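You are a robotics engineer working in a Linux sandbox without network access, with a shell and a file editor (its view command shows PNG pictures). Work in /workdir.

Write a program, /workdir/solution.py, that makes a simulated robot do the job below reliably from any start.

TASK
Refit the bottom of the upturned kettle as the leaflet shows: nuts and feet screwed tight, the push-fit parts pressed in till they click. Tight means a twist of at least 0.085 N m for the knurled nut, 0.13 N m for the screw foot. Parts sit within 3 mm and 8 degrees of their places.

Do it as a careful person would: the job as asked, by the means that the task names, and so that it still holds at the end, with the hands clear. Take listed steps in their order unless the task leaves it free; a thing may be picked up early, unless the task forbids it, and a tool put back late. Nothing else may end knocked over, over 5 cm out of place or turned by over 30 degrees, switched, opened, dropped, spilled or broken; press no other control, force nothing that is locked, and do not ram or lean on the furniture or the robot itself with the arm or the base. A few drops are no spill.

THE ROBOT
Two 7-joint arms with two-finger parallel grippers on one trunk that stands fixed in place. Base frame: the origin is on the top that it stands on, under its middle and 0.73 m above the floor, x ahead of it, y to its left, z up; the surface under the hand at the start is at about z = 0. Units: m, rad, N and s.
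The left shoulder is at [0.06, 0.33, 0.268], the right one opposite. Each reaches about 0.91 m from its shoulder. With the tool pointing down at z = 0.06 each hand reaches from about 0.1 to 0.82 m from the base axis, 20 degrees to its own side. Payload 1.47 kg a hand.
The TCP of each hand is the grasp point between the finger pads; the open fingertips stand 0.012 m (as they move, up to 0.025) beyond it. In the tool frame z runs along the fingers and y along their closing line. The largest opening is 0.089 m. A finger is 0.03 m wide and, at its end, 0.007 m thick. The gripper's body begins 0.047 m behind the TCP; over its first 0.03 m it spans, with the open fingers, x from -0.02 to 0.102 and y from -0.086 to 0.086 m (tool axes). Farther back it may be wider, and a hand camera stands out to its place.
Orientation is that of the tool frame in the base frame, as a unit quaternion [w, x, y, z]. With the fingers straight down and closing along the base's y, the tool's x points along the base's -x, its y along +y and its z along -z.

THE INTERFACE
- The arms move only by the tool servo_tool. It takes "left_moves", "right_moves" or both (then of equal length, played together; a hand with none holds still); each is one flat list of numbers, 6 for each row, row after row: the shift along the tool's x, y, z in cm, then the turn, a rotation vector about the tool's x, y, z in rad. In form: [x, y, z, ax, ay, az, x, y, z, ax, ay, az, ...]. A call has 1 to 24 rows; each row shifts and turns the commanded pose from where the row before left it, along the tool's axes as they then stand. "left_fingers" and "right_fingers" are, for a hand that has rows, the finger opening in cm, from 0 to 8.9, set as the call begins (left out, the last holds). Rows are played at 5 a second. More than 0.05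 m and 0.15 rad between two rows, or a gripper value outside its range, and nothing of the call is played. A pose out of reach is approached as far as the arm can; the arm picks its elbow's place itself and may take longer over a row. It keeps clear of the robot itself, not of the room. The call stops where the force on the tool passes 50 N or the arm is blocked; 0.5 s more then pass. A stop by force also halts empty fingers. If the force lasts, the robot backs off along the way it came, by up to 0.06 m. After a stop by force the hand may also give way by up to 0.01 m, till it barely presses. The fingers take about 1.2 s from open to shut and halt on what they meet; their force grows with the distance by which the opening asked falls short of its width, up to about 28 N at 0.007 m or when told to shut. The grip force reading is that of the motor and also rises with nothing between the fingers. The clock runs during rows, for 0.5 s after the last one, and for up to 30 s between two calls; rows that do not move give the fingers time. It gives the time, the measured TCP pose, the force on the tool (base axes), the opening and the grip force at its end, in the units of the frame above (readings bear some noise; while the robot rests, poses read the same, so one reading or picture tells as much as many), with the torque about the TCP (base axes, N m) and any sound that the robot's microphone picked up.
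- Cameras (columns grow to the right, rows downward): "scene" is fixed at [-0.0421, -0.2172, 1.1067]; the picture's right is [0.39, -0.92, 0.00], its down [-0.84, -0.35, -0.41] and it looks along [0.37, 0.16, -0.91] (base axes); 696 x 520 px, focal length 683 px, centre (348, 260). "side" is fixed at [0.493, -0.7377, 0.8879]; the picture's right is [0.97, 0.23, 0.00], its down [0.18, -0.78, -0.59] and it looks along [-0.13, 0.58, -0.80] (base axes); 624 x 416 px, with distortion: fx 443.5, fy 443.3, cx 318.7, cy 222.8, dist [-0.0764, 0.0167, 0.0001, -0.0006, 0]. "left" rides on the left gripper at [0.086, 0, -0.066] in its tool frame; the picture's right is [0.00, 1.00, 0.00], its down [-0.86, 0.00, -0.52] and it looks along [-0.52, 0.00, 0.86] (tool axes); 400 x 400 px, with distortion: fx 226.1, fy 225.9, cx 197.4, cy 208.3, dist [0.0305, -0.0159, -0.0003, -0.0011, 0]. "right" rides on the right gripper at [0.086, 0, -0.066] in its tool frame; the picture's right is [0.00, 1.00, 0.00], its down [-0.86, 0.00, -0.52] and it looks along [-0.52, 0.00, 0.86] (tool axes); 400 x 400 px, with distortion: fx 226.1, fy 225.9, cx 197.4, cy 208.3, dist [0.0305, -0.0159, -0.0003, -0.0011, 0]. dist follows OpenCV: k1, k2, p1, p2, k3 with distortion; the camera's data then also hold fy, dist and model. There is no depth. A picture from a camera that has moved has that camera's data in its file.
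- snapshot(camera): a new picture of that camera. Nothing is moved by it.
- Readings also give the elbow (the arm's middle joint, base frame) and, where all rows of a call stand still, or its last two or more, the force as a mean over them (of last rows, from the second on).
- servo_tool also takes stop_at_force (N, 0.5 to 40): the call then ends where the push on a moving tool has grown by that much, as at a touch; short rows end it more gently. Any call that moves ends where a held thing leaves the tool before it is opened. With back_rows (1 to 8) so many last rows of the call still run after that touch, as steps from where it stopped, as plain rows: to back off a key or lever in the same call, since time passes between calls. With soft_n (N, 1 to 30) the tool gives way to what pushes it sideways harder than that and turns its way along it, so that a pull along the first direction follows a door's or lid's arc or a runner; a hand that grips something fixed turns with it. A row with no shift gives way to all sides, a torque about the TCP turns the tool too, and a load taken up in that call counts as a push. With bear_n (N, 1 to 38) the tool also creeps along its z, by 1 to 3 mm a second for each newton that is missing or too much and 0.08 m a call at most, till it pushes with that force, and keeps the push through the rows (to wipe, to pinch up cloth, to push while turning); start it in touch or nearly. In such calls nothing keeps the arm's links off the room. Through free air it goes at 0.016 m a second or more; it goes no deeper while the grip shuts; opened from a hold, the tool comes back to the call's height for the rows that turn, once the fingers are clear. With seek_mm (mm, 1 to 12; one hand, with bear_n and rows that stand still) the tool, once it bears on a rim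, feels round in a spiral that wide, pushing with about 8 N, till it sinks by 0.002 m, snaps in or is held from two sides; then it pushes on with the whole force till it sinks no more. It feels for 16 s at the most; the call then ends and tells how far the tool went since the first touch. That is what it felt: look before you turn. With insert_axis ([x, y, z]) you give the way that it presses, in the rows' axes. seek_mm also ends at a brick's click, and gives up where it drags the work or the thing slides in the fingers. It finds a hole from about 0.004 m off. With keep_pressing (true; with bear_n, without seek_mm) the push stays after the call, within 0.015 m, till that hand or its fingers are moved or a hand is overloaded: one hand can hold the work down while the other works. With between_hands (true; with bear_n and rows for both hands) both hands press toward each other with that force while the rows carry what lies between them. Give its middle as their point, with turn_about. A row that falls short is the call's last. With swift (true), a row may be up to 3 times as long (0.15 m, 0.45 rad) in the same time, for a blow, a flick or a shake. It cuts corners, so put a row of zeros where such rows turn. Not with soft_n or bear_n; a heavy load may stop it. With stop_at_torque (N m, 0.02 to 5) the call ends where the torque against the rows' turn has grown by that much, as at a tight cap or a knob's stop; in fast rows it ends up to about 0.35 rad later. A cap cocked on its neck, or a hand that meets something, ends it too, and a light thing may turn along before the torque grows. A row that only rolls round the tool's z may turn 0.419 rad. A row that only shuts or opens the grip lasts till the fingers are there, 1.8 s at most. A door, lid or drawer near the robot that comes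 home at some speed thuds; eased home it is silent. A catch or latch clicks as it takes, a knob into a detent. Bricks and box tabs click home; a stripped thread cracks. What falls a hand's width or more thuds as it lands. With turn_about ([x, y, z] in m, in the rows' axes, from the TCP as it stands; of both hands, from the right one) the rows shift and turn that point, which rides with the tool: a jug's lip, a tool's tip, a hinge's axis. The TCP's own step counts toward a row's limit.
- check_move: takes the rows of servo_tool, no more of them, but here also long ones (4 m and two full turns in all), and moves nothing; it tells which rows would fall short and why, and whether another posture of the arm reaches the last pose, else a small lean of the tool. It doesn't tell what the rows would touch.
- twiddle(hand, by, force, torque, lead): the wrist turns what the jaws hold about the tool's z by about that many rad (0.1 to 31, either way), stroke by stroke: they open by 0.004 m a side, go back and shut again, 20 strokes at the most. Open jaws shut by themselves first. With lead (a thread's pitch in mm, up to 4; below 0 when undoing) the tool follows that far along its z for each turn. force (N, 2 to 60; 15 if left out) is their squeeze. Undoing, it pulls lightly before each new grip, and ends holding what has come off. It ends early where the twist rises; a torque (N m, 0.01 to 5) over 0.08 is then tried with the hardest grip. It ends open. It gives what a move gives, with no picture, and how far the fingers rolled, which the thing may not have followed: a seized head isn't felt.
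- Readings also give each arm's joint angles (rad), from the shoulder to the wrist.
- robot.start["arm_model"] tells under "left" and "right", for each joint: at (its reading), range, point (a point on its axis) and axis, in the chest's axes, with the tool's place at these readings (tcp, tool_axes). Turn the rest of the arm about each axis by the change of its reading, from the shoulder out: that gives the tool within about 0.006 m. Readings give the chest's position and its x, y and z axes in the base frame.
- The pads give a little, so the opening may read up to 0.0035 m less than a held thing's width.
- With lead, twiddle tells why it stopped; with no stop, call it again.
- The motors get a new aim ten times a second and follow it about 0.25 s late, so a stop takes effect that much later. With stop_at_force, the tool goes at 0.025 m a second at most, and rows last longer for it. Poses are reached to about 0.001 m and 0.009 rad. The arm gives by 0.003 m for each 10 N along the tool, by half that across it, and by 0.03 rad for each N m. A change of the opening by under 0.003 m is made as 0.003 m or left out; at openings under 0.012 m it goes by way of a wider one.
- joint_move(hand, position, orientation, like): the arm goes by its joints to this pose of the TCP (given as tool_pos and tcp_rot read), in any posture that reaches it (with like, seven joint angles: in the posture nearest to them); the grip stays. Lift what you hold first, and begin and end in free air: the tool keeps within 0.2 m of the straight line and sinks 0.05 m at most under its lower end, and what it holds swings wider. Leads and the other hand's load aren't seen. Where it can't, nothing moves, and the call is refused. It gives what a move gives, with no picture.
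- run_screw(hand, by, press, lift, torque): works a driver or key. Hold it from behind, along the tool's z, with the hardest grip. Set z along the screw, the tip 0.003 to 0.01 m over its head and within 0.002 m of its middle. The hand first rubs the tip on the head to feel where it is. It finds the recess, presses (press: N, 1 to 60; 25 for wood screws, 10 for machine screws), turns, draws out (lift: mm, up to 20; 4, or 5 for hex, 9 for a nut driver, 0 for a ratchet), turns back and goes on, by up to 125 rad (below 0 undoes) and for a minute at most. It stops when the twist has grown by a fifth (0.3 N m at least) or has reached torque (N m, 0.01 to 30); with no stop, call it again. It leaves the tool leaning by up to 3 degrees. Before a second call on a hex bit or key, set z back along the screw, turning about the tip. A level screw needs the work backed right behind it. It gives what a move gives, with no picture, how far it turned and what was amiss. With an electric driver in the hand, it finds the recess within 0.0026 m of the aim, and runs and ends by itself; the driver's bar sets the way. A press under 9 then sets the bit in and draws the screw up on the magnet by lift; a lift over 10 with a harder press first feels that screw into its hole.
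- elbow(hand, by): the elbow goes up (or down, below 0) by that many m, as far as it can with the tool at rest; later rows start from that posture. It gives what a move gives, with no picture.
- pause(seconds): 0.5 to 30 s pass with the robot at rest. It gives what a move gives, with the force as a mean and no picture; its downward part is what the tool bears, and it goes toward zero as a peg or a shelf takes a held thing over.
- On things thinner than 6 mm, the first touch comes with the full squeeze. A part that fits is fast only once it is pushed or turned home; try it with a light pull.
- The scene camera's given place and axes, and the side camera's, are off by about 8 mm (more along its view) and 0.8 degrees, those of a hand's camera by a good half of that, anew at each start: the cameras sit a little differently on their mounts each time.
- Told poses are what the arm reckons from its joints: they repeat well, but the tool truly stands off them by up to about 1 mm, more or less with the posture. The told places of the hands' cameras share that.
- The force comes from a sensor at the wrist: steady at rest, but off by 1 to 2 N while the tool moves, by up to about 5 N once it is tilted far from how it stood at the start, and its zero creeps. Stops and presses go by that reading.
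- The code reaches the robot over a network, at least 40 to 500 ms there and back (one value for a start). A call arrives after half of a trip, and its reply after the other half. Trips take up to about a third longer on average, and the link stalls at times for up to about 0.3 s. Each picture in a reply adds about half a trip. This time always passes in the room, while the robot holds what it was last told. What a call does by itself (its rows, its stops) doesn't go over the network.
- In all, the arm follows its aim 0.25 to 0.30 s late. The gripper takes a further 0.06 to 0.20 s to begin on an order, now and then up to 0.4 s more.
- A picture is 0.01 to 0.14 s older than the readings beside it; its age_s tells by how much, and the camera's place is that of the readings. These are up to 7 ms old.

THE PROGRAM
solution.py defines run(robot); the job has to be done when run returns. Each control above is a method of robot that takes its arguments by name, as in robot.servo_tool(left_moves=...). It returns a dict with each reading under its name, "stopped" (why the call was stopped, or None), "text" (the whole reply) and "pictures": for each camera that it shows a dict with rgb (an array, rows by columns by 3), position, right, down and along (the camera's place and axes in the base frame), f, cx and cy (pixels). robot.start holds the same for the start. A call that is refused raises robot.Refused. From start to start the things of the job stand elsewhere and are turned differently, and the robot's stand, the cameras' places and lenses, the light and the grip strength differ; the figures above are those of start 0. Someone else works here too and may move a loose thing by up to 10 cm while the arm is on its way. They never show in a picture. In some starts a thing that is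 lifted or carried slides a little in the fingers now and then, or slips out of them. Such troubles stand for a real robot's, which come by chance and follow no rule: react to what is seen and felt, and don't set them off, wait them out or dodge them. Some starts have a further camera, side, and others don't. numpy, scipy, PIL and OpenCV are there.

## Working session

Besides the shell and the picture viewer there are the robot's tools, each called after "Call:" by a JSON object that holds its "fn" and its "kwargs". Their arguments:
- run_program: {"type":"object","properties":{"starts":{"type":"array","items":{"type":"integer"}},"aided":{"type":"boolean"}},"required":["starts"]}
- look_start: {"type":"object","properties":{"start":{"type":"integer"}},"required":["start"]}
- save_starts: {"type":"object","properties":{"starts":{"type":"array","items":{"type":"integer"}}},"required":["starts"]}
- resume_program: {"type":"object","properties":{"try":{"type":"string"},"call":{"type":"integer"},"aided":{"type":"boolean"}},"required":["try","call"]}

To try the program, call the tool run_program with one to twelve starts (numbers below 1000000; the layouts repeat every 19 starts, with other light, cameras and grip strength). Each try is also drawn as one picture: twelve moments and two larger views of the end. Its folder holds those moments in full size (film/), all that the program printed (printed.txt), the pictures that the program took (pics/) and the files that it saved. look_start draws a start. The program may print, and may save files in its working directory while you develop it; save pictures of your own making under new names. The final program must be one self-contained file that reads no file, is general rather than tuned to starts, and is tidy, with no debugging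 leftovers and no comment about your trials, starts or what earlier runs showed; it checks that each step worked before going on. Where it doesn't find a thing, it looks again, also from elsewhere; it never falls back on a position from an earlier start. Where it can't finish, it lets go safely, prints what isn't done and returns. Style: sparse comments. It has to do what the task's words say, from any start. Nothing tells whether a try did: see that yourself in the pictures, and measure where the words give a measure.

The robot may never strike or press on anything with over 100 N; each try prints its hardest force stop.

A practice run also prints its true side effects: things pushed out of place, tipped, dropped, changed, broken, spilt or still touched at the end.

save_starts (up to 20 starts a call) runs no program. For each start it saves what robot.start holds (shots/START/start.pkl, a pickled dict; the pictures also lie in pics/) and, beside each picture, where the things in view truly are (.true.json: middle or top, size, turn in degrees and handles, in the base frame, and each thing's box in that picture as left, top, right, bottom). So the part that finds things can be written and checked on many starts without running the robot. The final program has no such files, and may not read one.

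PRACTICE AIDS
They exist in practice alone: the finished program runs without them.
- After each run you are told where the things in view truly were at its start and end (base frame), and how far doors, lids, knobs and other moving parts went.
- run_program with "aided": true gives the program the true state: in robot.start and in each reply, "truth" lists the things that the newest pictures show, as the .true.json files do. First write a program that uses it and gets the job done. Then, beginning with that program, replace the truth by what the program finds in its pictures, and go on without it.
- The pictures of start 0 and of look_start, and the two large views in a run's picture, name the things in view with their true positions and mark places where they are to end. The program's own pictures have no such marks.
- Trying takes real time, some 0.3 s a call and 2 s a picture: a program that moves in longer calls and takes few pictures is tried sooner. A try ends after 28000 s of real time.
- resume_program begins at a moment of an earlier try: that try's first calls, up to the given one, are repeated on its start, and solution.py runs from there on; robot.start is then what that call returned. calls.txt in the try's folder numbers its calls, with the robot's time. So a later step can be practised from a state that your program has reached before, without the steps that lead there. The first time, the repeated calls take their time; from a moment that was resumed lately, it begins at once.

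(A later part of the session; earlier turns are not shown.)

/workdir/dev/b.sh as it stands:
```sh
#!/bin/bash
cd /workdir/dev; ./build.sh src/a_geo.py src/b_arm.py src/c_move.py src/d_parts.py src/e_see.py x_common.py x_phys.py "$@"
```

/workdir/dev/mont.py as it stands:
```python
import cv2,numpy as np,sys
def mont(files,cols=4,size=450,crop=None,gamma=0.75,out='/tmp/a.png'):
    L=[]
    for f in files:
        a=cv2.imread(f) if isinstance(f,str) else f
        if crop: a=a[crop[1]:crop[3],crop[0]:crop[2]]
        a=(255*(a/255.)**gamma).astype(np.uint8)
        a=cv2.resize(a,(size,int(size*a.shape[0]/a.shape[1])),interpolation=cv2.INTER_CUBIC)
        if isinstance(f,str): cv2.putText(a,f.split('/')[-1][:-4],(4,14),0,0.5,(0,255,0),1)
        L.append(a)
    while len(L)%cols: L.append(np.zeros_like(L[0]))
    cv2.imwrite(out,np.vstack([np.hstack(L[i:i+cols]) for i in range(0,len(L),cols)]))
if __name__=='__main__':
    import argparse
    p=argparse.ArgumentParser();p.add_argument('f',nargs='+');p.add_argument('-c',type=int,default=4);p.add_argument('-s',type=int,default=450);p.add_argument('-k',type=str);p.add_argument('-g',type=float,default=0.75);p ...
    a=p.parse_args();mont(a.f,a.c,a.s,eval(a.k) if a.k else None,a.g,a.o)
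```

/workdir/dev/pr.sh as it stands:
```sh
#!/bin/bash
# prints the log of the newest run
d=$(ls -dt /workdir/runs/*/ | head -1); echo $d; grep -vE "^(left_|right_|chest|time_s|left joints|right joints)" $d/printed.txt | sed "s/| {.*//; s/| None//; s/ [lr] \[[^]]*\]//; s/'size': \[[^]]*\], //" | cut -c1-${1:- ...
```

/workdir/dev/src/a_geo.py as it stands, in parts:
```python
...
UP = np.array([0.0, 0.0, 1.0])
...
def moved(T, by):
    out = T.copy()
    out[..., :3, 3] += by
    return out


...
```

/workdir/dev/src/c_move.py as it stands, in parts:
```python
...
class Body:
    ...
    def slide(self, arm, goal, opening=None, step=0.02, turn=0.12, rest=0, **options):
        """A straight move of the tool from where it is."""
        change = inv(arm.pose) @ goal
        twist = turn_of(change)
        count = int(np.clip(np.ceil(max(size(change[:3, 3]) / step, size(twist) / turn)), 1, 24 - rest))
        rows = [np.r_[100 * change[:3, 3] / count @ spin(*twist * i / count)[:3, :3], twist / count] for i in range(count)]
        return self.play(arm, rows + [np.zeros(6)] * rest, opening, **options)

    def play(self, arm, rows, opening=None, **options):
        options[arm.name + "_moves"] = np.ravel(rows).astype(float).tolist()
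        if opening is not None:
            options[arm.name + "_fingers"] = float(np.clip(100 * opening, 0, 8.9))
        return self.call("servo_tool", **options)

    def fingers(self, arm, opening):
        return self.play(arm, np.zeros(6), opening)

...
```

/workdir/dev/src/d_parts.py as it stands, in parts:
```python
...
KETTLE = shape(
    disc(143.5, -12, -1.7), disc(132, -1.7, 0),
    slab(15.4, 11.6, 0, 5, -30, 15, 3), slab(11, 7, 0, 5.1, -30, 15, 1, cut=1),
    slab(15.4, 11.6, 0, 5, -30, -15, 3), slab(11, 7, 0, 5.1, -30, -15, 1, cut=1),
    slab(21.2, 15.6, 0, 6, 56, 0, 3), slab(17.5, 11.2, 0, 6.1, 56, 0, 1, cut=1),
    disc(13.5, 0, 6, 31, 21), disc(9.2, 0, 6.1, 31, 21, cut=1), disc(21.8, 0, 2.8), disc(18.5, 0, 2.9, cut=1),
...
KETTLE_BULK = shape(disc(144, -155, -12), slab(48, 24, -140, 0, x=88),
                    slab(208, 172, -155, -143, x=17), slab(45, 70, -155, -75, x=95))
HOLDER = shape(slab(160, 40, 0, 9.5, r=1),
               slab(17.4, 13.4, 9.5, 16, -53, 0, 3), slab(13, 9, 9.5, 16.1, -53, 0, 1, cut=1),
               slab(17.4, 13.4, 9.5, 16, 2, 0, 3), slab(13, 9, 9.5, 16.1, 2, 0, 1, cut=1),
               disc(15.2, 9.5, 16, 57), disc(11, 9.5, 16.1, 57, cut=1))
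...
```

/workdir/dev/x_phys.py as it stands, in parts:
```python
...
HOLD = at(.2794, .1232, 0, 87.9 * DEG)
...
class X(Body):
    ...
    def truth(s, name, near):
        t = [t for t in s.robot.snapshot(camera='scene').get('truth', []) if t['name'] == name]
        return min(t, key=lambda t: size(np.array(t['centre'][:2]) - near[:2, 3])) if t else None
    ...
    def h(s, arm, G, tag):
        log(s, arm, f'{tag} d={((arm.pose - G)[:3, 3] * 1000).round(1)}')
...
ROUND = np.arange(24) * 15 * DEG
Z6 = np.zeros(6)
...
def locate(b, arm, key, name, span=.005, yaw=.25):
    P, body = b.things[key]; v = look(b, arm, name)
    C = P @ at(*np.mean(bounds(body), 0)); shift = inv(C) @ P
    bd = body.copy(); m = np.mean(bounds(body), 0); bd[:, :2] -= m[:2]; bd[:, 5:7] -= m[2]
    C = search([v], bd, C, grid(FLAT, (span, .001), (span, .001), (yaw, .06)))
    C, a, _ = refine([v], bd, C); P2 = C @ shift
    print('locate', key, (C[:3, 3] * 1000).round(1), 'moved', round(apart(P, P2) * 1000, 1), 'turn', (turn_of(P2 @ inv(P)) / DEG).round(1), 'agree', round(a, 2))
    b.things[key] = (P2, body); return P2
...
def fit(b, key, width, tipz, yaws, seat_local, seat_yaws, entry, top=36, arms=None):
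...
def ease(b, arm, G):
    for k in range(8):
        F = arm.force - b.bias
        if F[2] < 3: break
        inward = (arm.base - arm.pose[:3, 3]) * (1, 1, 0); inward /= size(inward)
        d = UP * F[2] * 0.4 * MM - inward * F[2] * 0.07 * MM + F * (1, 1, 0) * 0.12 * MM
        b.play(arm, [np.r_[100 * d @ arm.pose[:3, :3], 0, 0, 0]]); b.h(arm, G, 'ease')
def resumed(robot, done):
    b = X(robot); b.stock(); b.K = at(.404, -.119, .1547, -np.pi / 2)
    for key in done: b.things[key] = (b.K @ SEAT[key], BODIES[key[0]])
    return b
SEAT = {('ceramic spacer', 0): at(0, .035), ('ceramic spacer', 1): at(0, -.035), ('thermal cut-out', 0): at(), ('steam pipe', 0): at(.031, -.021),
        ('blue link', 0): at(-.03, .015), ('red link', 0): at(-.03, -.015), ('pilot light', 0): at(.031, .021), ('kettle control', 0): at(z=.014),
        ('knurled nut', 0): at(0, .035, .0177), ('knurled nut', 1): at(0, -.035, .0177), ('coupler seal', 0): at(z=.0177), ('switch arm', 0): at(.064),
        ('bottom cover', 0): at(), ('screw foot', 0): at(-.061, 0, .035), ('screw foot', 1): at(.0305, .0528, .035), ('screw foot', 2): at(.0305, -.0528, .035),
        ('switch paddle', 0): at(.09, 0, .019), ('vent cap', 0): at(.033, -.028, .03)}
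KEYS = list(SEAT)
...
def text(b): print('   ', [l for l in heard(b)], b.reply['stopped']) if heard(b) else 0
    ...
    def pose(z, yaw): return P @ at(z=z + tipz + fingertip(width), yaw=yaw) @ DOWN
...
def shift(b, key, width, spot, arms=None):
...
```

View /tmp/a.png

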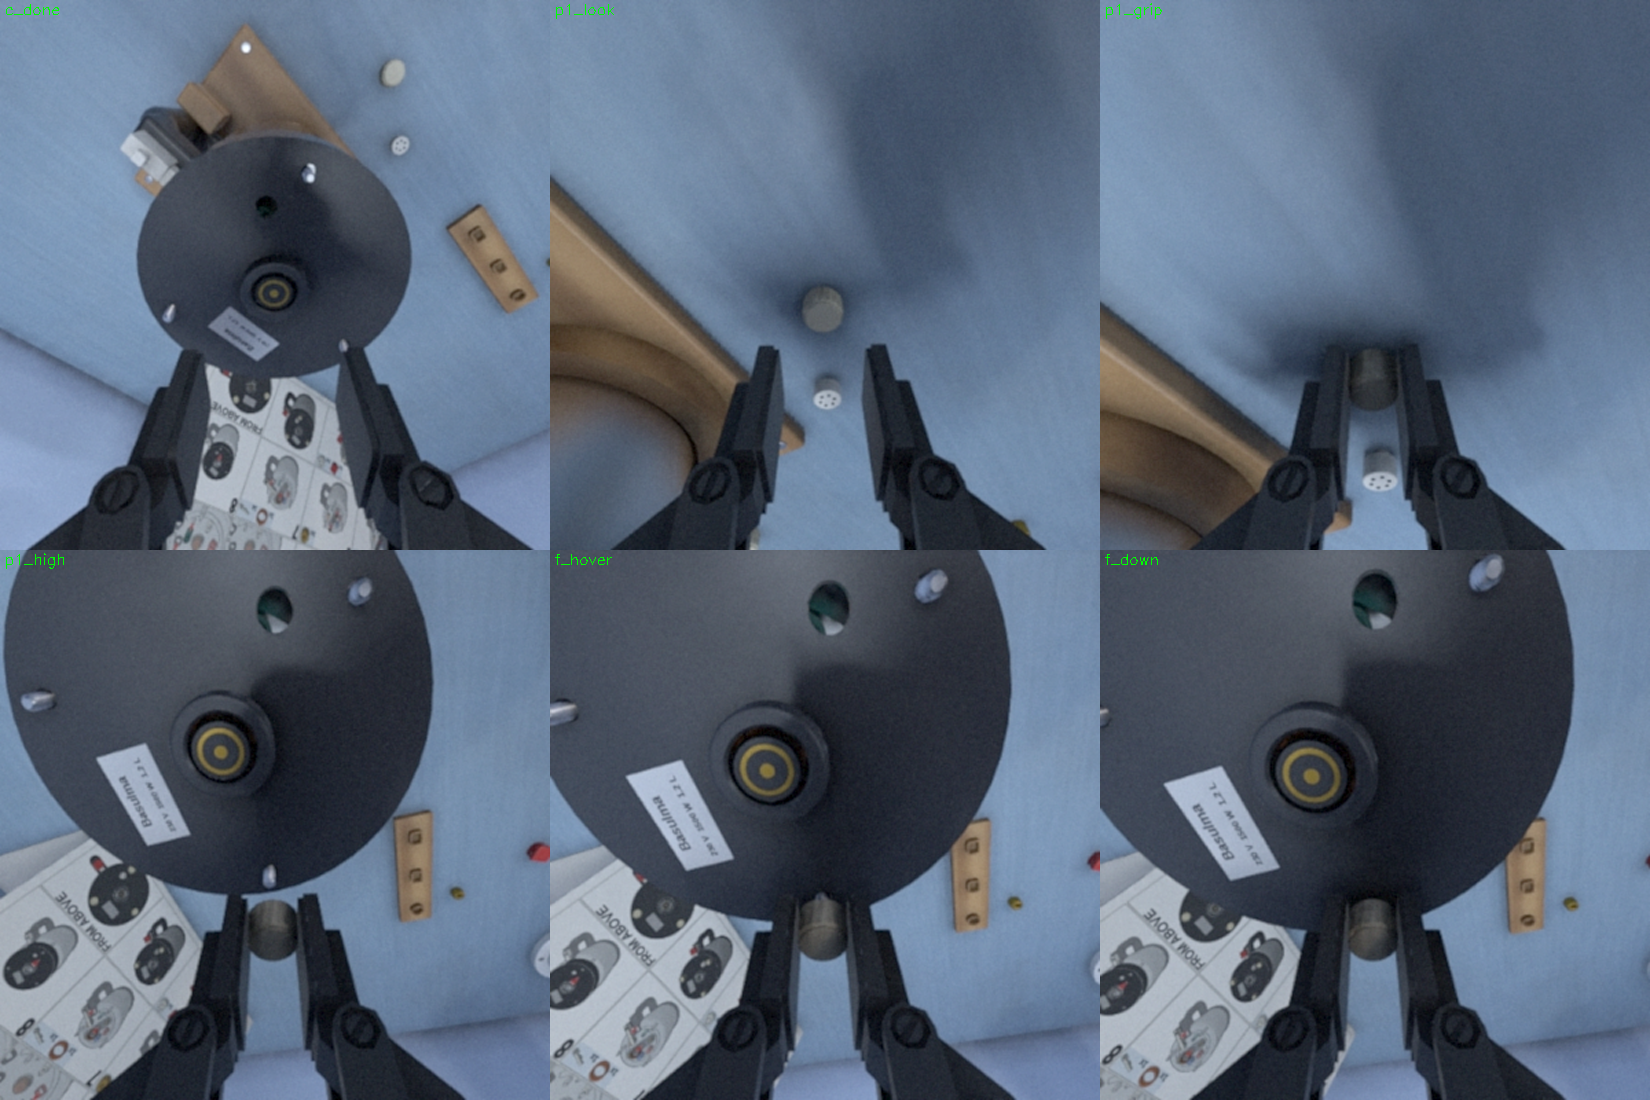

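```bash
cd /workdir/dev; cat > x12.py <<'E'
DONE = KEYS[:8] + [('knurled nut', 1), ('coupler seal', 0), ('switch arm', 0), ('bottom cover', 0), ('screw foot', 0)]
def run(robot):
    b = resumed(robot, DONE); arm = b.arms[1]; b.bias = np.array([.2, -.2, -.5]); G = arm.pose.copy(); ease(b, arm, G); name = 'screw foot'
    z = G[2, 3]; total = 0
    for k in range(14):
        roll = -2.6 - arm.q[6]; m = int(np.ceil(abs(roll) / .41))
        b.play(arm, [Z6] + [[0, 0, 0, 0, 0, roll / m]] * m, .026); b.h(arm, G, f'back {arm.q[6]}'); m0 = arm.torque[2]; q0 = arm.q[6]
        b.play(arm, [Z6] + [[0, 0, .08 * .4 / 6.28, 0, 0, .4]] * 13, 0, stop_at_torque=.1); total += arm.q[6] - q0
        t = b.truth(name, G); b.h(arm, G, f'stroke {k} {total / 2 / np.pi:.2f} {t and (t["foot_top_z"], t["yaw"])}')
        if b.reply['stopped']:
            for j in range(14):
                b.play(arm, [0, 0, 0, 0, 0, .08]); t = b.truth(name, G); b.h(arm, G, f'slow {arm.q[6]} {t and t["yaw"]}'); text(b)
                if j > 2 and arm.torque[2] - m0 < .04: break
            if arm.torque[2] - m0 > .1: break
    b.fingers(arm, .026); b.slide(arm, moved(arm.pose, UP * .05))
    key = ('bottom cover', 0); b.K = locate(b, arm, key, 'c_done', .004, .05)
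    b.fine = [(b.K, KETTLE_BULK), (b.K, KETTLE), (HOLD, HOLDER)]
    global kettle
    def kettle(b, arm, name, others): return locate(b, arm, ('bottom cover', 0), name, .002, .03)
    fit(b, ('vent cap', 0), .016, .007, ROUND, SEAT['vent cap', 0], ROUND, .007, top=30)
    fit(b, ('switch paddle', 0), .02, .003, np.arange(4) * np.pi / 2, SEAT['switch paddle', 0], np.arange(4) * np.pi / 2, .008, top=30)
E
./b.sh x12.py
```

```text
955 /workdir/solution.py
```

Call:
{"fn": "resume_program", "kwargs": {"try": "028_start0", "call": 1425, "aided": true}}

```text
start 0: the program crashed; ended at 1505 s after 66 calls; force stops 0; side effects: none; picture: runs/029_start0/film.png
truly, at the start (base frame, m): thermal cut-out middle [0.341, 0.034, 0.007], turned 96.0 degrees; kettle control middle [0.505, 0.136, 0.015], turned -36.0 degrees; ceramic spacer middle [0.23, 0.23, 0.007], turned 144.0 degrees; ceramic spacer middle [0.296, -0.007, 0.007], turned 106.0 degrees; steam pipe middle [0.4, 0.036, 0.013], turned -5.0 degrees; coupler seal middle [0.18, -0.408, 0.006], turned -16.0 degrees; bottom cover middle [0.434, -0.388, 0.022], turned 106.0 degrees; knurled nut middle [0.601, -0.087, 0.006], turned -82.0 degrees; knurled nut middle [0.229, 0.173, 0.006], turned 2.0 degrees; red link middle [0.459, 0.261, 0.006], turned 6.0 degrees; blue link middle [0.329, 0.298, 0.006], turned 57.0 degrees; pilot light middle [0.111, -0.103, 0.006], turned 177.0 degrees; switch arm middle [0.394, 0.155, 0.005], turned -126.0 degrees; switch paddle middle [0.14, 0.134, 0.006], turned 155.0 degrees; screw foot middle [0.442, 0.061, 0.007], turned 136.0 degrees; screw foot middle [0.546, -0.153, 0.007], turned -35.0 degrees
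truly, at the end (base frame, m): kettle control middle [0.405, -0.121, 0.182], turned -91.0 degrees; bottom cover middle [0.404, -0.12, 0.177], turned -91.0 degrees; knurled nut middle [0.229, 0.173, 0.006], turned 2.0 degrees; switch arm middle [0.404, -0.185, 0.167], turned -91.0 degrees; switch paddle middle [0.14, 0.134, 0.006], turned 155.0 degrees; screw foot middle [0.442, 0.061, 0.007], turned 136.0 degrees; screw foot middle [0.546, -0.153, 0.007], turned -35.0 degrees; screw foot middle [0.406, -0.06, 0.197], turned 23.0 degrees; vent cap middle [0.285, -0.068, 0.007], turned 108.0 degrees; kettle body middle [0.405, -0.143, 0.106], turned -91.0 degrees; parts holder middle [0.279, 0.124, 0.008], turned -92.0 degrees; leaflet middle [0.67, 0.174, 0.133], turned -88.0 degrees
about the tool's z of": [3.665, -2.269]}
slow -0.593 23.0 d=[ 0.9  0.2 -7.1] 1496.3 r [405.4 -60.2 215.4] w 18.9 g 27.6 F [ 1.8  0.4 -0.8] M [ 0.   -0.02  0.19] | None | {"right joints allow a turn about the tool's z of": [3.665, -2.443]}
slow -0.518 23.0 d=[ 1.   0.2 -7.2] 1497.4 r [405.5 -60.2 215.3] w 18.9 g 28.0 F [ 0.6 -0.4  0.1] M [-0.01  0.04  0.17] | None | {"right joints allow a turn about the tool's z of": [3.491, -2.443]}
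slow -0.429 23.0 d=[ 0.7  0.1 -7.2] 1498.4 r [405.2 -60.3 215.3] w 18.9 g 28.4 F [ 0.6 -0.3 -0.4] M [-0.01 -0.03  0.14] | None | {"right joints allow a turn about the tool's z of": [3.491, -2.618]}
slow -0.351 23.0 d=[ 0.7  0.1 -7.2] 1499.4 r [405.2 -60.3 215.3] w 18.5 g 28.1 F [ 0.2 -0.3 -0.1] M [-0.01  0.04  0.06] | None | {"right joints allow a turn about the tool's z of": [3.316, -2.618]}
slow -0.271 23.0 d=[ 0.7  0.  -7.2] 1500.4 r [405.2 -60.4 215.3] w 18.5 g 28.2 F [-0.2 -0.4 -0.2] M [0.   0.09 0.03] | None | {"right joints allow a turn about the tool's z of": [3.316, -2.793]}
slow -0.194 23.0 d=[ 0.6  0.  -7.2] 1501.4 r [405.1 -60.4 215.3] w 17.8 g 27.9 F [-0.3 -0.7 -0.3] M [0.02 0.09 0.13] | None | {"right joints allow a turn about the tool's z of": [3.316, -2.793]}
locate ('bottom cover', 0) [ 404.2 -120.7  177.2] moved 1.7 turn [ 0.   0.  -0.4] agree 0.74
choose left inf gap -7.3
Traceback (most recent call last):
  File "solution.py", line 954, in run
    fit(b, ('vent cap', 0), .016, .007, ROUND, SEAT['vent cap', 0], ROUND, .007, top=30)
    ~~~^^^^^^^^^^^^^^^^^^^^^^^^^^^^^^^^^^^^^^^^^^^^^^^^^^^^^^^^^^^^^^^^^^^^^^^^^^^^^^^^^
  File "solution.py", line 853, in fit
    arm, grip, body = b.pick(key, width, tipz, yaws, arms)
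                      ~~~~~~^^^^^^^^^^^^^^^^^^^^^^^^^^^^^^
  File "solution.py", line 769, in pick
    arm, G, H, Q = s.choose(arms or s.arms, [P @ at(x=-.008 * (name == "switch arm"), z=tipz + fingertip(width), yaw=y) @ DOWN for y in yaws], w, key, 0.045)
                   ~~~~~~~~^^^^^^^^^^^^^^^^^^^^^^^^^^^^^^^^^^^^^^^^^^^^^^^^^^^^^^^^^^^^^^^^^^^^^^^^^^^^^^^^^^^^^^^^^^^^^^^^^^^^^^^^^^^^^^^^^^^^^^^^^^^^^^^^^^
  File "solution.py", line 764, in choose
    if not np.isfinite(c): raise Trouble('no grasp')
                           ^^^^^^^^^^^^^^^^^^^^^^^^^
<run_path>.Trouble: no grasp
```

```bash
cd /workdir; dev/pr.sh; cd runs/029_start0; tail -1 calls.txt | tr '\n' ';'; python3 ../../dev/mont.py p1_grip.png p1_hover2.png p1_pressed.png p1_done.png p2_grip.png p2_hover2.png p2_pressed.png p2_done.png -c 4 -s 450
```

```text
/workdir/runs/029_start0/
ease d=[0.1 0.  0. ] 1413.8 w 18.5 g 27.9 F [-1.5  0.3  3.8] M [ 0.04 -0.05 -0.03]  
ease d=[0.1 0.  0. ] 1414.6 w 18.5 g 28.4 F [-0.5  0.3  0.2] M [ 0.07 -0.07 -0.03]  
back -2.587 d=[0.2 0.1 0.4] 1418.2 w 25.5 g 0.1 F [-0.3 -0.6 -0.4] M [ 0.07 -0.02 -0.03]  
stroke 0 0.83 ([0.194, 0.209], 103.0) d=[ 0.3  0.2 -0.5] 1423.8 w 18.9 g 27.7 F [ 0.2 -0.3 -0.5] M [ 0.02  0.05 -0.02]  
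back -2.587 d=[ 0.1  0.4 -0.9] 1427.7 w 25.5 g 0.1 F [-0.1 -0.1 -0.9] M [-0.01  0.01 -0.01]  
stroke 1 1.65 ([0.193, 0.208], 166.0) d=[ 0.2  0.3 -1.5] 1432.7 w 18.9 g 27.8 F [-1.6 -1.   1.9] M [ 0.03  0.05 -0.01]  
back -2.592 d=[ 0.6  0.1 -2.4] 1436.5 w 25.5 g 0.1 F [ 0.  -0.3 -0.6] M [ 0.03  0.03 -0.01]  
stroke 2 2.48 ([0.193, 0.207], -134.0) d=[ 0.   0.4 -3.1] 1441.5 w 17.8 g 27.6 F [ 0.   0.2 -0.6] M [0.04 0.03 0.  ]  
back -2.576 d=[ 0.5  0.8 -3.7] 1445.3 w 25.9 g 0.1 F [-0.1 -0.1 -0.5] M [ 0.01  0.02 -0.01]  
stroke 3 3.30 ([0.192, 0.207], -73.0) d=[ 0.1  0.5 -4.2] 1450.1 w 18.9 g 28.0 F [ 0.4  0.3 -0.5] M [0.13 0.   0.  ]  
back -2.58 d=[-0.1  0.3 -5. ] 1454.0 w 25.9 g 0.1 F [ 0.2 -0.3 -0.8] M [ 0.04  0.06 -0.01]  
stroke 4 4.12 ([0.191, 0.206], -8.0) d=[-0.2  0.1 -5.7] 1458.8 w 18.5 g 27.7 F [ 0.6  1.  -0.6] M [ 0.05  0.12 -0.03]  
back -2.585 d=[ 0.  -0.2 -6.8] 1462.8 w 26.3 g 0.1 F [ 0.1 -0.5 -0.7] M [ 0.06  0.05 -0.01]  
stroke 5 4.95 ([0.191, 0.205], 51.0) d=[ 0.2  0.9 -6.3] 1467.9 w 18.5 g 27.8 F [-0.6 -0.3  2.4] M [0.   0.02 0.  ]  
back -2.59 d=[ 0.2  0.1 -7.3] 1471.7 w 26.3 g 0.1 F [ 0.2 -0.1 -0.5] M [ 0.    0.05 -0.01]  
stroke 6 5.70 ([0.19, 0.205], 142.0) d=[ 0.5 -0.2 -7.1] 1477.0 w 18.9 g 27.8 F [0.3 0.3 0.5] M [0.03 0.05 0.  ] | stopped in row 14 (right hand): the torque grew by the a
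slow 2.183 138.0 d=[ 0.5 -0.2 -7.1] 1478.0 w 18.9 g 28.1 F [ 0.2  0.  -0.3] M [ 0.01  0.02 -0.01]  
slow 2.265 133.0 d=[ 0.4 -0.2 -7.1] 1479.1 w 18.9 g 27.7 F [ 0.1 -0.2 -0.4] M [0.02 0.03 0.01]  
slow 2.342 129.0 d=[ 0.4 -0.2 -7.1] 1480.1 w 18.9 g 28.2 F [-0.2  0.  -0.6] M [0.01 0.   0.  ]  
slow 2.428 124.0 d=[ 0.3 -0.2 -7.1] 1481.1 w 18.9 g 27.8 F [-0.2 -0.2 -0.6] M [0.05 0.02 0.  ]  
back -2.585 d=[ 0.7 -0.3 -7.3] 1485.1 w 25.9 g 0.1 F [-0.1  0.  -0.5] M [-0.01  0.02 -0.01]  
stroke 7 5.90 ([0.19, 0.205], 46.0) d=[ 0.6 -0.2 -7.2] 1487.3 w 17.8 g 27.7 F [-0.3 -0.7 -0.4] M [ 0.01  0.02 -0.1 ] | stopped in row 5 (right hand): the torque grew by t
slow -1.23 42.0 d=[ 0.6 -0.1 -7.2] 1488.3 w 17.8 g 27.5 F [ 0.6 -2.2 -0.3] M [-0.06  0.03  0.19]  
slow -1.152 37.0 d=[ 0.6 -0.2 -7.2] 1489.3 w 17.8 g 27.7 F [ 0.8 -1.1 -0.5] M [-0.01  0.07  0.24]  
slow -1.072 33.0 d=[ 0.7 -0.2 -7.2] 1490.3 w 17.8 g 28.0 F [ 0.4 -1.  -0.3] M [0.08 0.04 0.25]  
slow -0.993 29.0 d=[ 0.7  0.  -7.2] 1491.3 w 18.1 g 27.6 F [ 0.8 -0.5 -0.4] M [-0.05  0.02  0.36]  
slow -0.916 25.0 d=[ 0.9  0.  -7.2] 1492.3 w 18.1 g 28.1 F [ 2.1  0.6 -0.7] M [ 0.04 -0.08  0.34]  
slow -0.836 24.0 d=[ 1.1  0.1 -7.2] 1493.3 w 18.5 g 27.5 F [ 1.   0.2 -0.7] M [0.04 0.04 0.33]  
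slow -0.759 23.0 d=[ 1.1  0.  -7.2] 1494.3 w 18.5 g 27.8 F [ 1.4 -1.3 -0.1] M [-0.01  0.03  0.29]  
slow -0.675 23.0 d=[ 1.1  0.4 -7.1] 1495.3 w 18.9 g 28.3 F [ 1.9 -0.4 -0.5] M [-0.02  0.02  0.22]  
slow -0.593 23.0 d=[ 0.9  0.2 -7.1] 1496.3 w 18.9 g 27.6 F [ 1.8  0.4 -0.8] M [ 0.   -0.02  0.19]  
slow -0.518 23.0 d=[ 1.   0.2 -7.2] 1497.4 w 18.9 g 28.0 F [ 0.6 -0.4  0.1] M [-0.01  0.04  0.17]  
slow -0.429 23.0 d=[ 0.7  0.1 -7.2] 1498.4 w 18.9 g 28.4 F [ 0.6 -0.3 -0.4] M [-0.01 -0.03  0.14]  
slow -0.351 23.0 d=[ 0.7  0.1 -7.2] 1499.4 w 18.5 g 28.1 F [ 0.2 -0.3 -0.1] M [-0.01  0.04  0.06]  
slow -0.271 23.0 d=[ 0.7  0.  -7.2] 1500.4 w 18.5 g 28.2 F [-0.2 -0.4 -0.2] M [0.   0.09 0.03]  
slow -0.194 23.0 d=[ 0.6  0.  -7.2] 1501.4 w 17.8 g 27.9 F [-0.3 -0.7 -0.3] M [0.02 0.09 0.13]  
locate ('bottom cover', 0) [ 404.2 -120.7  177.2] moved 1.7 turn [ 0.   0.  -0.4] agree 0.74
choose left inf gap -7.3
Traceback (most recent call last):
  File "solution.py", line 954, in run
    fit(b, ('vent cap', 0), .016, .007, ROUND, SEAT['vent cap', 0], ROUND, .007, top=30)
    ~~~^^^^^^^^^^^^^^^^^^^^^^^^^^^^^^^^^^^^^^^^^^^^^^^^^^^^^^^^^^^^^^^^^^^^^^^^^^^^^^^^^
  File "solution.py", line 853, in fit
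    arm, grip, body = b.pick(key, width, tipz, yaws, arms)
                      ~~~~~~^^^^^^^^^^^^^^^^^^^^^^^^^^^^^^
  File "solution.py", line 769, in pick
    arm, G, H, Q = s.choose(arms or s.arms, [P @ at(x=-.008 * (name == "switch arm"), z=tipz + fingertip(width), yaw=y) @ DOWN for y in yaws], w, key, 0.045)
                   ~~~~~~~~^^^^^^^^^^^^^^^^^^^^^^^^^^^^^^^^^^^^^^^^^^^^^^^^^^^^^^^^^^^^^^^^^^^^^^^^^^^^^^^^^^^^^^^^^^^^^^^^^^^^^^^^^^^^^^^^^^^^^^^^^^^^^^^^^^
  File "solution.py", line 764, in choose
    if not np.isfinite(c): raise Trouble('no grasp')
                           ^^^^^^^^^^^^^^^^^^^^^^^^^
<run_path>.Trouble: no grasp
1491 1505.1 s snapshot;[ WARN:0@0.015] global loadsave.cpp:275 findDecoder imread_('p1_grip.png'): can't open/read file: check file path/integrity
Traceback (most recent call last):
  File "/workdir/runs/029_start0/../../dev/mont.py", line 16, in <module>
    a=p.parse_args();mont(a.f,a.c,a.s,eval(a.k) if a.k else None,a.g,a.o)
                     ~~~~^^^^^^^^^^^^^^^^^^^^^^^^^^^^^^^^^^^^^^^^^^^^^^^^
  File "/workdir/runs/029_start0/../../dev/mont.py", line 7, in mont
    a=(255*(a/255.)**gamma).astype(np.uint8)
            ~^~~~~
TypeError: unsupported operand type(s) for /: 'NoneType' and 'float'
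```

View /tmp/a.png

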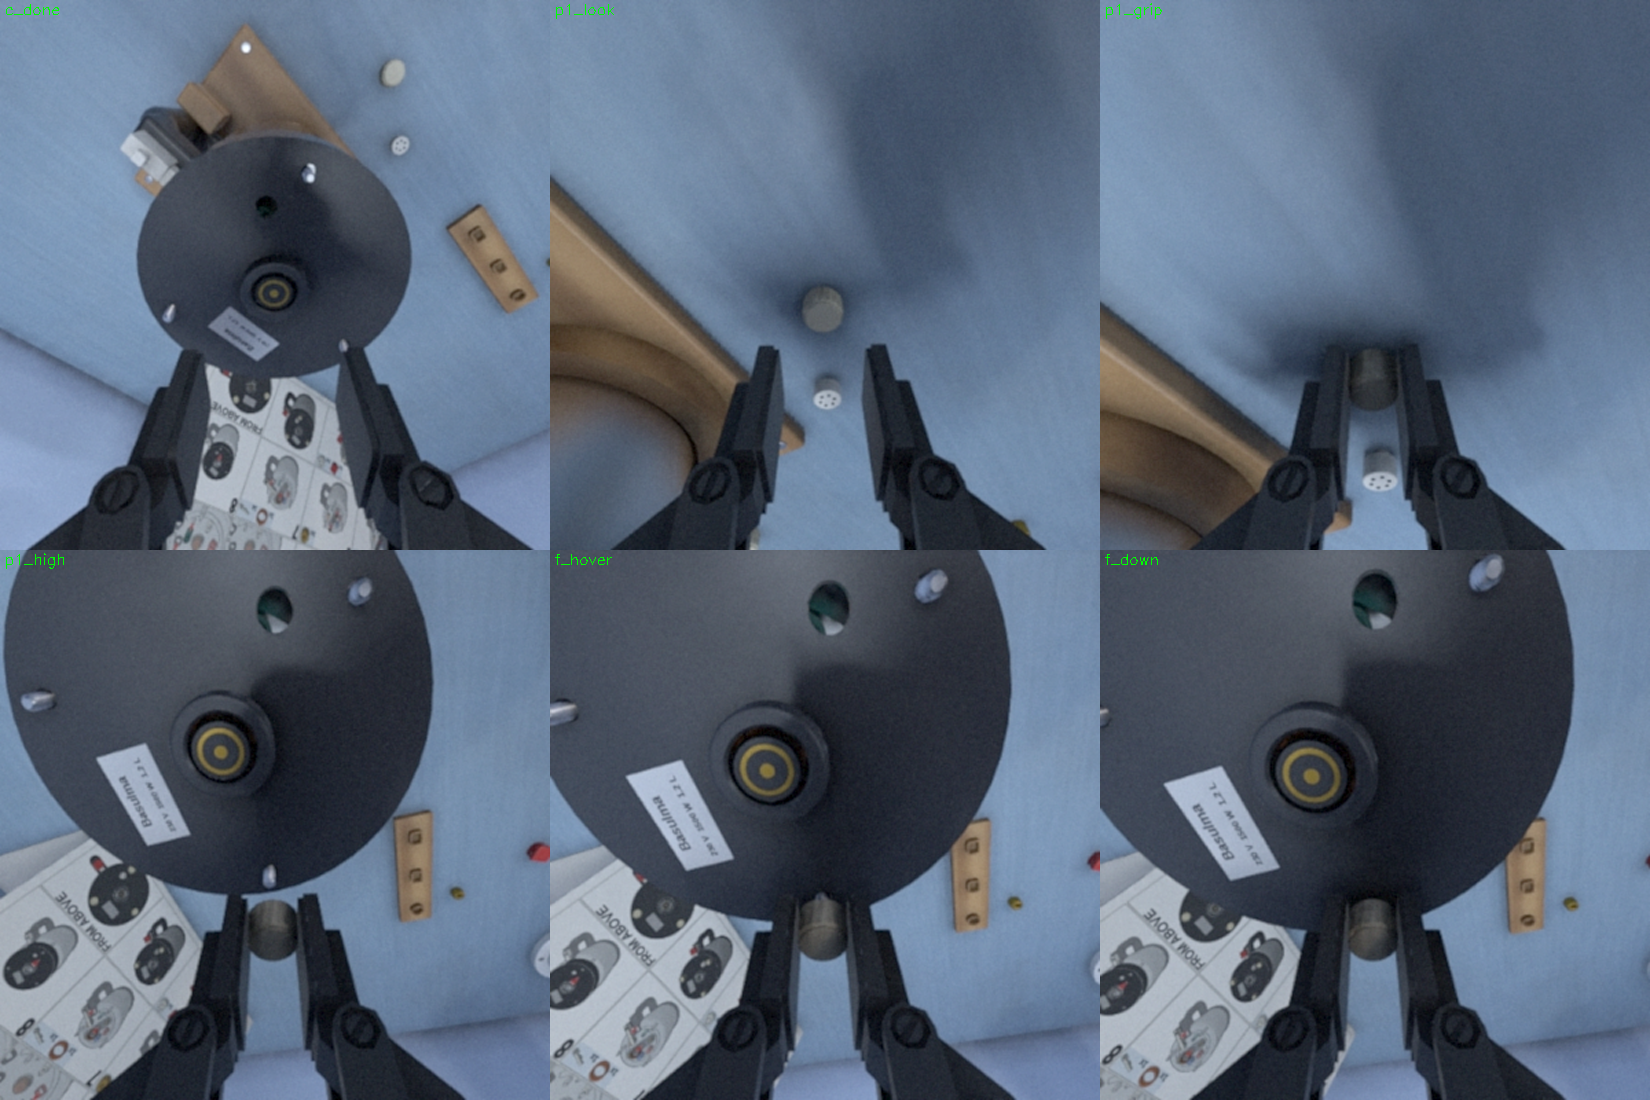

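```bash
cd /workdir/dev; cat > x12.py <<'E'
DONE = KEYS[:8] + [('knurled nut', 1), ('coupler seal', 0), ('switch arm', 0), ('bottom cover', 0), ('screw foot', 0)]
def run(robot):
    b = resumed(robot, DONE); arm = b.arms[1]
    key = ('bottom cover', 0); b.K = locate(b, arm, key, 'c_done', .004, .05)
    b.fine = [(b.K, KETTLE_BULK), (b.K, KETTLE), (HOLD, HOLDER)]
    global kettle
    def kettle(b, arm, name, others): return locate(b, arm, ('bottom cover', 0), name, .002, .03)
    fit(b, ('switch paddle', 0), .02, .003, np.arange(4) * np.pi / 2, SEAT['switch paddle', 0], np.arange(4) * np.pi / 2, .008, top=30)
    shift(b, ('vent cap', 0), .016, (.24, -.22))
    fit(b, ('vent cap', 0), .016, .007, ROUND, SEAT['vent cap', 0], ROUND, .007, top=30)
E
./b.sh x12.py; rm /tmp/a.png
```

```text
944 /workdir/solution.py
```

Call:
{"fn": "resume_program", "kwargs": {"try": "029_start0", "call": 1491, "aided": true}}

```text
start 0: the program ran to its end; ended at 1619 s after 122 calls; force stops 0; side effects: none; picture: runs/030_start0/film.png
truly, at the start (base frame, m): thermal cut-out middle [0.341, 0.034, 0.007], turned 96.0 degrees; kettle control middle [0.505, 0.136, 0.015], turned -36.0 degrees; ceramic spacer middle [0.23, 0.23, 0.007], turned 144.0 degrees; ceramic spacer middle [0.296, -0.007, 0.007], turned 106.0 degrees; steam pipe middle [0.4, 0.036, 0.013], turned -5.0 degrees; coupler seal middle [0.18, -0.408, 0.006], turned -16.0 degrees; bottom cover middle [0.434, -0.388, 0.022], turned 106.0 degrees; knurled nut middle [0.601, -0.087, 0.006], turned -82.0 degrees; knurled nut middle [0.229, 0.173, 0.006], turned 2.0 degrees; red link middle [0.459, 0.261, 0.006], turned 6.0 degrees; blue link middle [0.329, 0.298, 0.006], turned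 57.0 degrees; pilot light middle [0.111, -0.103, 0.006], turned 177.0 degrees; switch arm middle [0.394, 0.155, 0.005], turned -126.0 degrees; switch paddle middle [0.14, 0.134, 0.006], turned 155.0 degrees; screw foot middle [0.442, 0.061, 0.007], turned 136.0 degrees; screw foot middle [0.546, -0.153, 0.007], turned -35.0 degrees
truly, at the end (base frame, m): kettle control middle [0.405, -0.121, 0.182], turned -91.0 degrees; bottom cover middle [0.404, -0.12, 0.177], turned -91.0 degrees; knurled nut middle [0.229, 0.173, 0.006], turned 2.0 degrees; switch arm middle [0.404, -0.185, 0.167], turned -91.0 degrees; switch paddle middle [0.404, -0.211, 0.179], turned -1.0 degrees; screw foot middle [0.442, 0.061, 0.007], turned 136.0 degrees; screw foot middle [0.546, -0.153, 0.007], turned -35.0 degrees; screw foot middle [0.405, -0.06, 0.197], turned 23.0 degrees; vent cap middle [0.376, -0.153, 0.193], turned 103.0 degrees; kettle body middle [0.405, -0.144, 0.106], turned -91.0 degrees; parts holder middle [0.279, 0.124, 0.008], turned -92.0 degrees
F [-0.8  0.4  0.6] M [ 0.05 -0.08  0.04] | stopped in row 5 (left hand): the force on the tool changed by as much as was asked; the commanded pose now lies on the row's line, as far along as the tool got | {"left joints allow a turn about the tool's z of": [1.222, -5.411]}
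press d=[ 0.2 -0.5  2.5] 1606.8 l [ 376.5 -153.2  219. ] w 15.5 g 27.9 F [-0.8 -0.2  5.4] M [ 0.04 -0.09  0.04] | None | {"left joints allow a turn about the tool's z of": [1.222, -5.411]}
press d=[ 0.3 -0.6  2.5] 1607.6 l [ 376.6 -153.3  219. ] w 15.5 g 27.7 F [-1.4  0.9  9.2] M [ 0.08 -0.06  0.04] | None | {"left joints allow a turn about the tool's z of": [1.222, -5.411]}
press d=[ 0.3 -0.7  2.4] 1608.4 l [ 376.6 -153.4  218.9] w 15.5 g 28.2 F [-2.1  1.7 14.6] M [ 0.13 -0.03  0.04] | None | {"left joints allow a turn about the tool's z of": [1.222, -5.411]}
press d=[ 0.4 -1.   2.4] 1609.2 l [ 376.7 -153.7  218.9] w 15.5 g 28.2 F [-3.2  3.5 18.9] M [0.16 0.02 0.04] | None | {"left joints allow a turn about the tool's z of": [1.222, -5.411]}
press d=[ 0.3 -0.8  2.3] 1610.1 l [ 376.6 -153.5  218.8] w 15.5 g 27.7 F [-3.7  3.4 23.4] M [ 0.13 -0.02  0.03] | None | {"left joints allow a turn about the tool's z of": [1.222, -5.411]}
press d=[ 0.  -0.6  1.1] 1610.9 l [ 376.3 -153.3  217.6] w 15.5 g 27.9 F [-4.   4.1 24.9] M [0.17 0.05 0.02] | None | {"left joints allow a turn about the tool's z of": [1.222, -5.411], 'heard': 'snap'}
   HEARD snap
{'name': 'vent cap', 'centre': [0.376, -0.154, 0.193], 'size': [0.016, 0.016, 0.013], 'yaw': 103.0, 'tilt': 0, 'foot_top_z': [0.186, 0.199]}
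ease d=[ 0.2 -0.6  1.1] 1613.2 l [ 376.5 -153.3  217.6] w 15.5 g 28.2 F [-1.5  1.  11.7] M [ 0.05 -0.06  0.04] | None | {"left joints allow a turn about the tool's z of": [1.222, -5.411]}
ease d=[ 0.1 -0.5  1.1] 1614.1 l [ 376.4 -153.2  217.6] w 15.5 g 28.1 F [ 0.1 -1.2  6.1] M [-0.06 -0.09  0.02] | None | {"left joints allow a turn about the tool's z of": [1.222, -5.411]}
ease d=[-0.1 -0.3  1.1] 1614.9 l [ 376.2 -153.   217.6] w 15.5 g 28.2 F [ 0. -1.  3.] M [-0.07 -0.11  0.01] | None | {"left joints allow a turn about the tool's z of": [1.222, -5.411]}
ease d=[-0.1 -0.4  1.1] 1615.7 l [ 376.2 -153.1  217.6] w 15.5 g 27.9 F [-0.6  0.3  2.8] M [-0.03 -0.08  0.01] | None | {"left joints allow a turn about the tool's z of": [1.222, -5.411]}
TRUE {'name': 'vent cap', 'centre': [0.376, -0.153, 0.193], 'size': [0.016, 0.016, 0.013], 'yaw': 103.0, 'tilt': 0, 'foot_top_z': [0.186, 0.199]} seat [ 0.3757 -0.1529  0.1847]
```

```bash
cd /workdir; dev/pr.sh; cd runs/030_start0; tail -1 calls.txt | tr '\n' ';'; python3 ../../dev/mont.py p1_grip.png p1_hover2.png p1_pressed.png p1_done.png p3_grip.png p3_hover2.png p3_pressed.png p3_done.png -c 4 -s 450
```

```text
/workdir/runs/030_start0/
locate ('bottom cover', 0) [ 404.2 -120.9  177.2] moved 1.9 turn [ 0.   0.  -0.3] agree 0.75
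choose right 1.25 gap 54.2
at 1517.0 w 31.8 g 0.1 F [ 0.  -0.1 -0.7] M [ 0.01  0.02 -0.01]  
 err [ 1.   -0.5   0.45]
grip 1518.4 w 20.0 g 27.9 F [-0.1 -0.3 -0.8] M [ 0.03  0.   -0.01]  
lift 1521.0 w 20.0 g 28.3 F [-0.1  0.  -1. ] M [ 0.    0.01 -0.01]  
choose right 1.5 gap 2.7
hover 1531.3 w 20.0 g 28.1 F [ 0.  -0.2 -0.8] M [ 0.01  0.03 -0.01]  
locate ('bottom cover', 0) [ 404.  -120.   177.2] moved 0.8 turn [ 0.   0.  -0.3] agree 0.61
hover d=[ 0.1  0.7 11.1] 1537.0 w 20.0 g 28.5 F [ 0.1 -0.3 -0.8] M [ 0.03  0.04 -0.01]  
down d=[ 0.8 -0.6  0.6] 1540.2 w 20.0 g 27.5 F [-0.3 -0.4  0.4] M [ 0.01  0.03 -0.01] | stopped in row 5 (right hand): the force on the tool changed by as much as was ask
press d=[ 0.8 -0.7  0.4] 1541.2 w 20.0 g 27.5 F [-0.8 -1.3  5. ] M [-0.02  0.05 -0.01]  
press d=[ 1.  -0.8  0.3] 1542.1 w 20.0 g 28.0 F [-1.4 -1.1 10.7] M [-0.02  0.06 -0.01]  
press d=[ 1.3 -0.7  0.2] 1542.9 w 20.0 g 28.0 F [-3.4 -3.3 16.5] M [-0.06  0.1  -0.01]  
press d=[ 0.9 -1.2 -0.9] 1543.8 w 20.0 g 27.8 F [-4.3 -4.4 21.4] M [-0.02  0.24  0.04]  
   HEARD snap
{'name': 'switch paddle', 'centre': [0.404, -0.211, 0.179], 'yaw': -1.0, 'tilt': 0, 'foot_top_z': [0.173, 0.185]}
ease d=[ 0.7 -1.  -0.8] 1546.0 w 20.0 g 28.0 F [ 0.6 -0.9  5.3] M [-0.03 -0.07  0.  ]  
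ease d=[ 0.6 -1.  -0.8] 1546.9 w 20.0 g 27.7 F [1.2 0.6 1.8] M [ 0.04 -0.09 -0.03]  
TRUE {'name': 'switch paddle', 'centre': [0.404, -0.211, 0.179], 'yaw': -1.0, 'tilt': 0, 'foot_top_z': [0.173, 0.185]} seat [ 0.403  -0.21    0.1737]
choose right 0.17 gap 8.1
{'name': 'vent cap', 'centre': [0.285, -0.068, 0.007], 'yaw': 108.0, 'tilt': 0, 'foot_top_z': [0.0, 0.013]}
grip 1560.8 w 15.9 g 27.8 F [-0.2 -0.1 -0.9] M [-0.05 -0.02  0.01]  
choose right 0.66 gap 37.2
down d=[ 0.6  1.3 -0.1] 1568.6 w 15.9 g 27.6 F [ 0.1 -0.1 -0.6] M [-0.06  0.03 -0.01] | stopped in row 2 (right hand): the force on the tool changed by as much as was ask
locate ('vent cap', 0) [ 240.9 -220.2    6.8] moved 0.9 turn [-0.   0.   3.9] agree 0.84
{'name': 'vent cap', 'centre': [0.241, -0.22, 0.007], 'yaw': 93.0, 'tilt': 0, 'foot_top_z': [0.0, 0.013]}
choose left 0.26 gap 54.3
at 1587.5 w 28.1 g 0.0 F [-0.5 -0.3 -0.4] M [ 0.1  -0.05  0.04]  
 err [ 0.48  0.68 -0.15]
grip 1588.7 w 15.5 g 28.1 F [-0.4 -0.2 -0.3] M [ 0.08 -0.03  0.04]  
lift 1591.2 w 15.5 g 27.9 F [0.  0.  0.2] M [ 0.04 -0.01  0.04]  
choose left 1.71 gap 1.9
hover 1597.8 w 15.5 g 28.1 F [-0.9 -0.1 -0.4] M [ 0.08 -0.12  0.04]  
locate ('bottom cover', 0) [ 404.2 -120.3  177.2] moved 0.3 turn [ 0.   0.  -0.1] agree 0.78
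hover d=[ 0.3 -0.2 10.2] 1602.5 w 15.5 g 27.9 F [-0.9 -0.1 -0.1] M [ 0.06 -0.12  0.03]  
down d=[ 0.4 -0.8  2.6] 1605.9 w 15.5 g 28.1 F [-0.8  0.4  0.6] M [ 0.05 -0.08  0.04] | stopped in row 5 (left hand): the force on the tool changed by as much as was aske
press d=[ 0.2 -0.5  2.5] 1606.8 w 15.5 g 27.9 F [-0.8 -0.2  5.4] M [ 0.04 -0.09  0.04]  
press d=[ 0.3 -0.6  2.5] 1607.6 w 15.5 g 27.7 F [-1.4  0.9  9.2] M [ 0.08 -0.06  0.04]  
press d=[ 0.3 -0.7  2.4] 1608.4 w 15.5 g 28.2 F [-2.1  1.7 14.6] M [ 0.13 -0.03  0.04]  
press d=[ 0.4 -1.   2.4] 1609.2 w 15.5 g 28.2 F [-3.2  3.5 18.9] M [0.16 0.02 0.04]  
press d=[ 0.3 -0.8  2.3] 1610.1 w 15.5 g 27.7 F [-3.7  3.4 23.4] M [ 0.13 -0.02  0.03]  
press d=[ 0.  -0.6  1.1] 1610.9 w 15.5 g 27.9 F [-4.   4.1 24.9] M [0.17 0.05 0.02]  
   HEARD snap
{'name': 'vent cap', 'centre': [0.376, -0.154, 0.193], 'yaw': 103.0, 'tilt': 0, 'foot_top_z': [0.186, 0.199]}
ease d=[ 0.2 -0.6  1.1] 1613.2 w 15.5 g 28.2 F [-1.5  1.  11.7] M [ 0.05 -0.06  0.04]  
ease d=[ 0.1 -0.5  1.1] 1614.1 w 15.5 g 28.1 F [ 0.1 -1.2  6.1] M [-0.06 -0.09  0.02]  
ease d=[-0.1 -0.3  1.1] 1614.9 w 15.5 g 28.2 F [ 0. -1.  3.] M [-0.07 -0.11  0.01]  
ease d=[-0.1 -0.4  1.1] 1615.7 w 15.5 g 27.9 F [-0.6  0.3  2.8] M [-0.03 -0.08  0.01]  
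TRUE {'name': 'vent cap', 'centre': [0.376, -0.153, 0.193], 'yaw': 103.0, 'tilt': 0, 'foot_top_z': [0.186, 0.199]} seat [ 0.3757 -0.1529  0.1847]
1613 1619.4 s snapshot;
```

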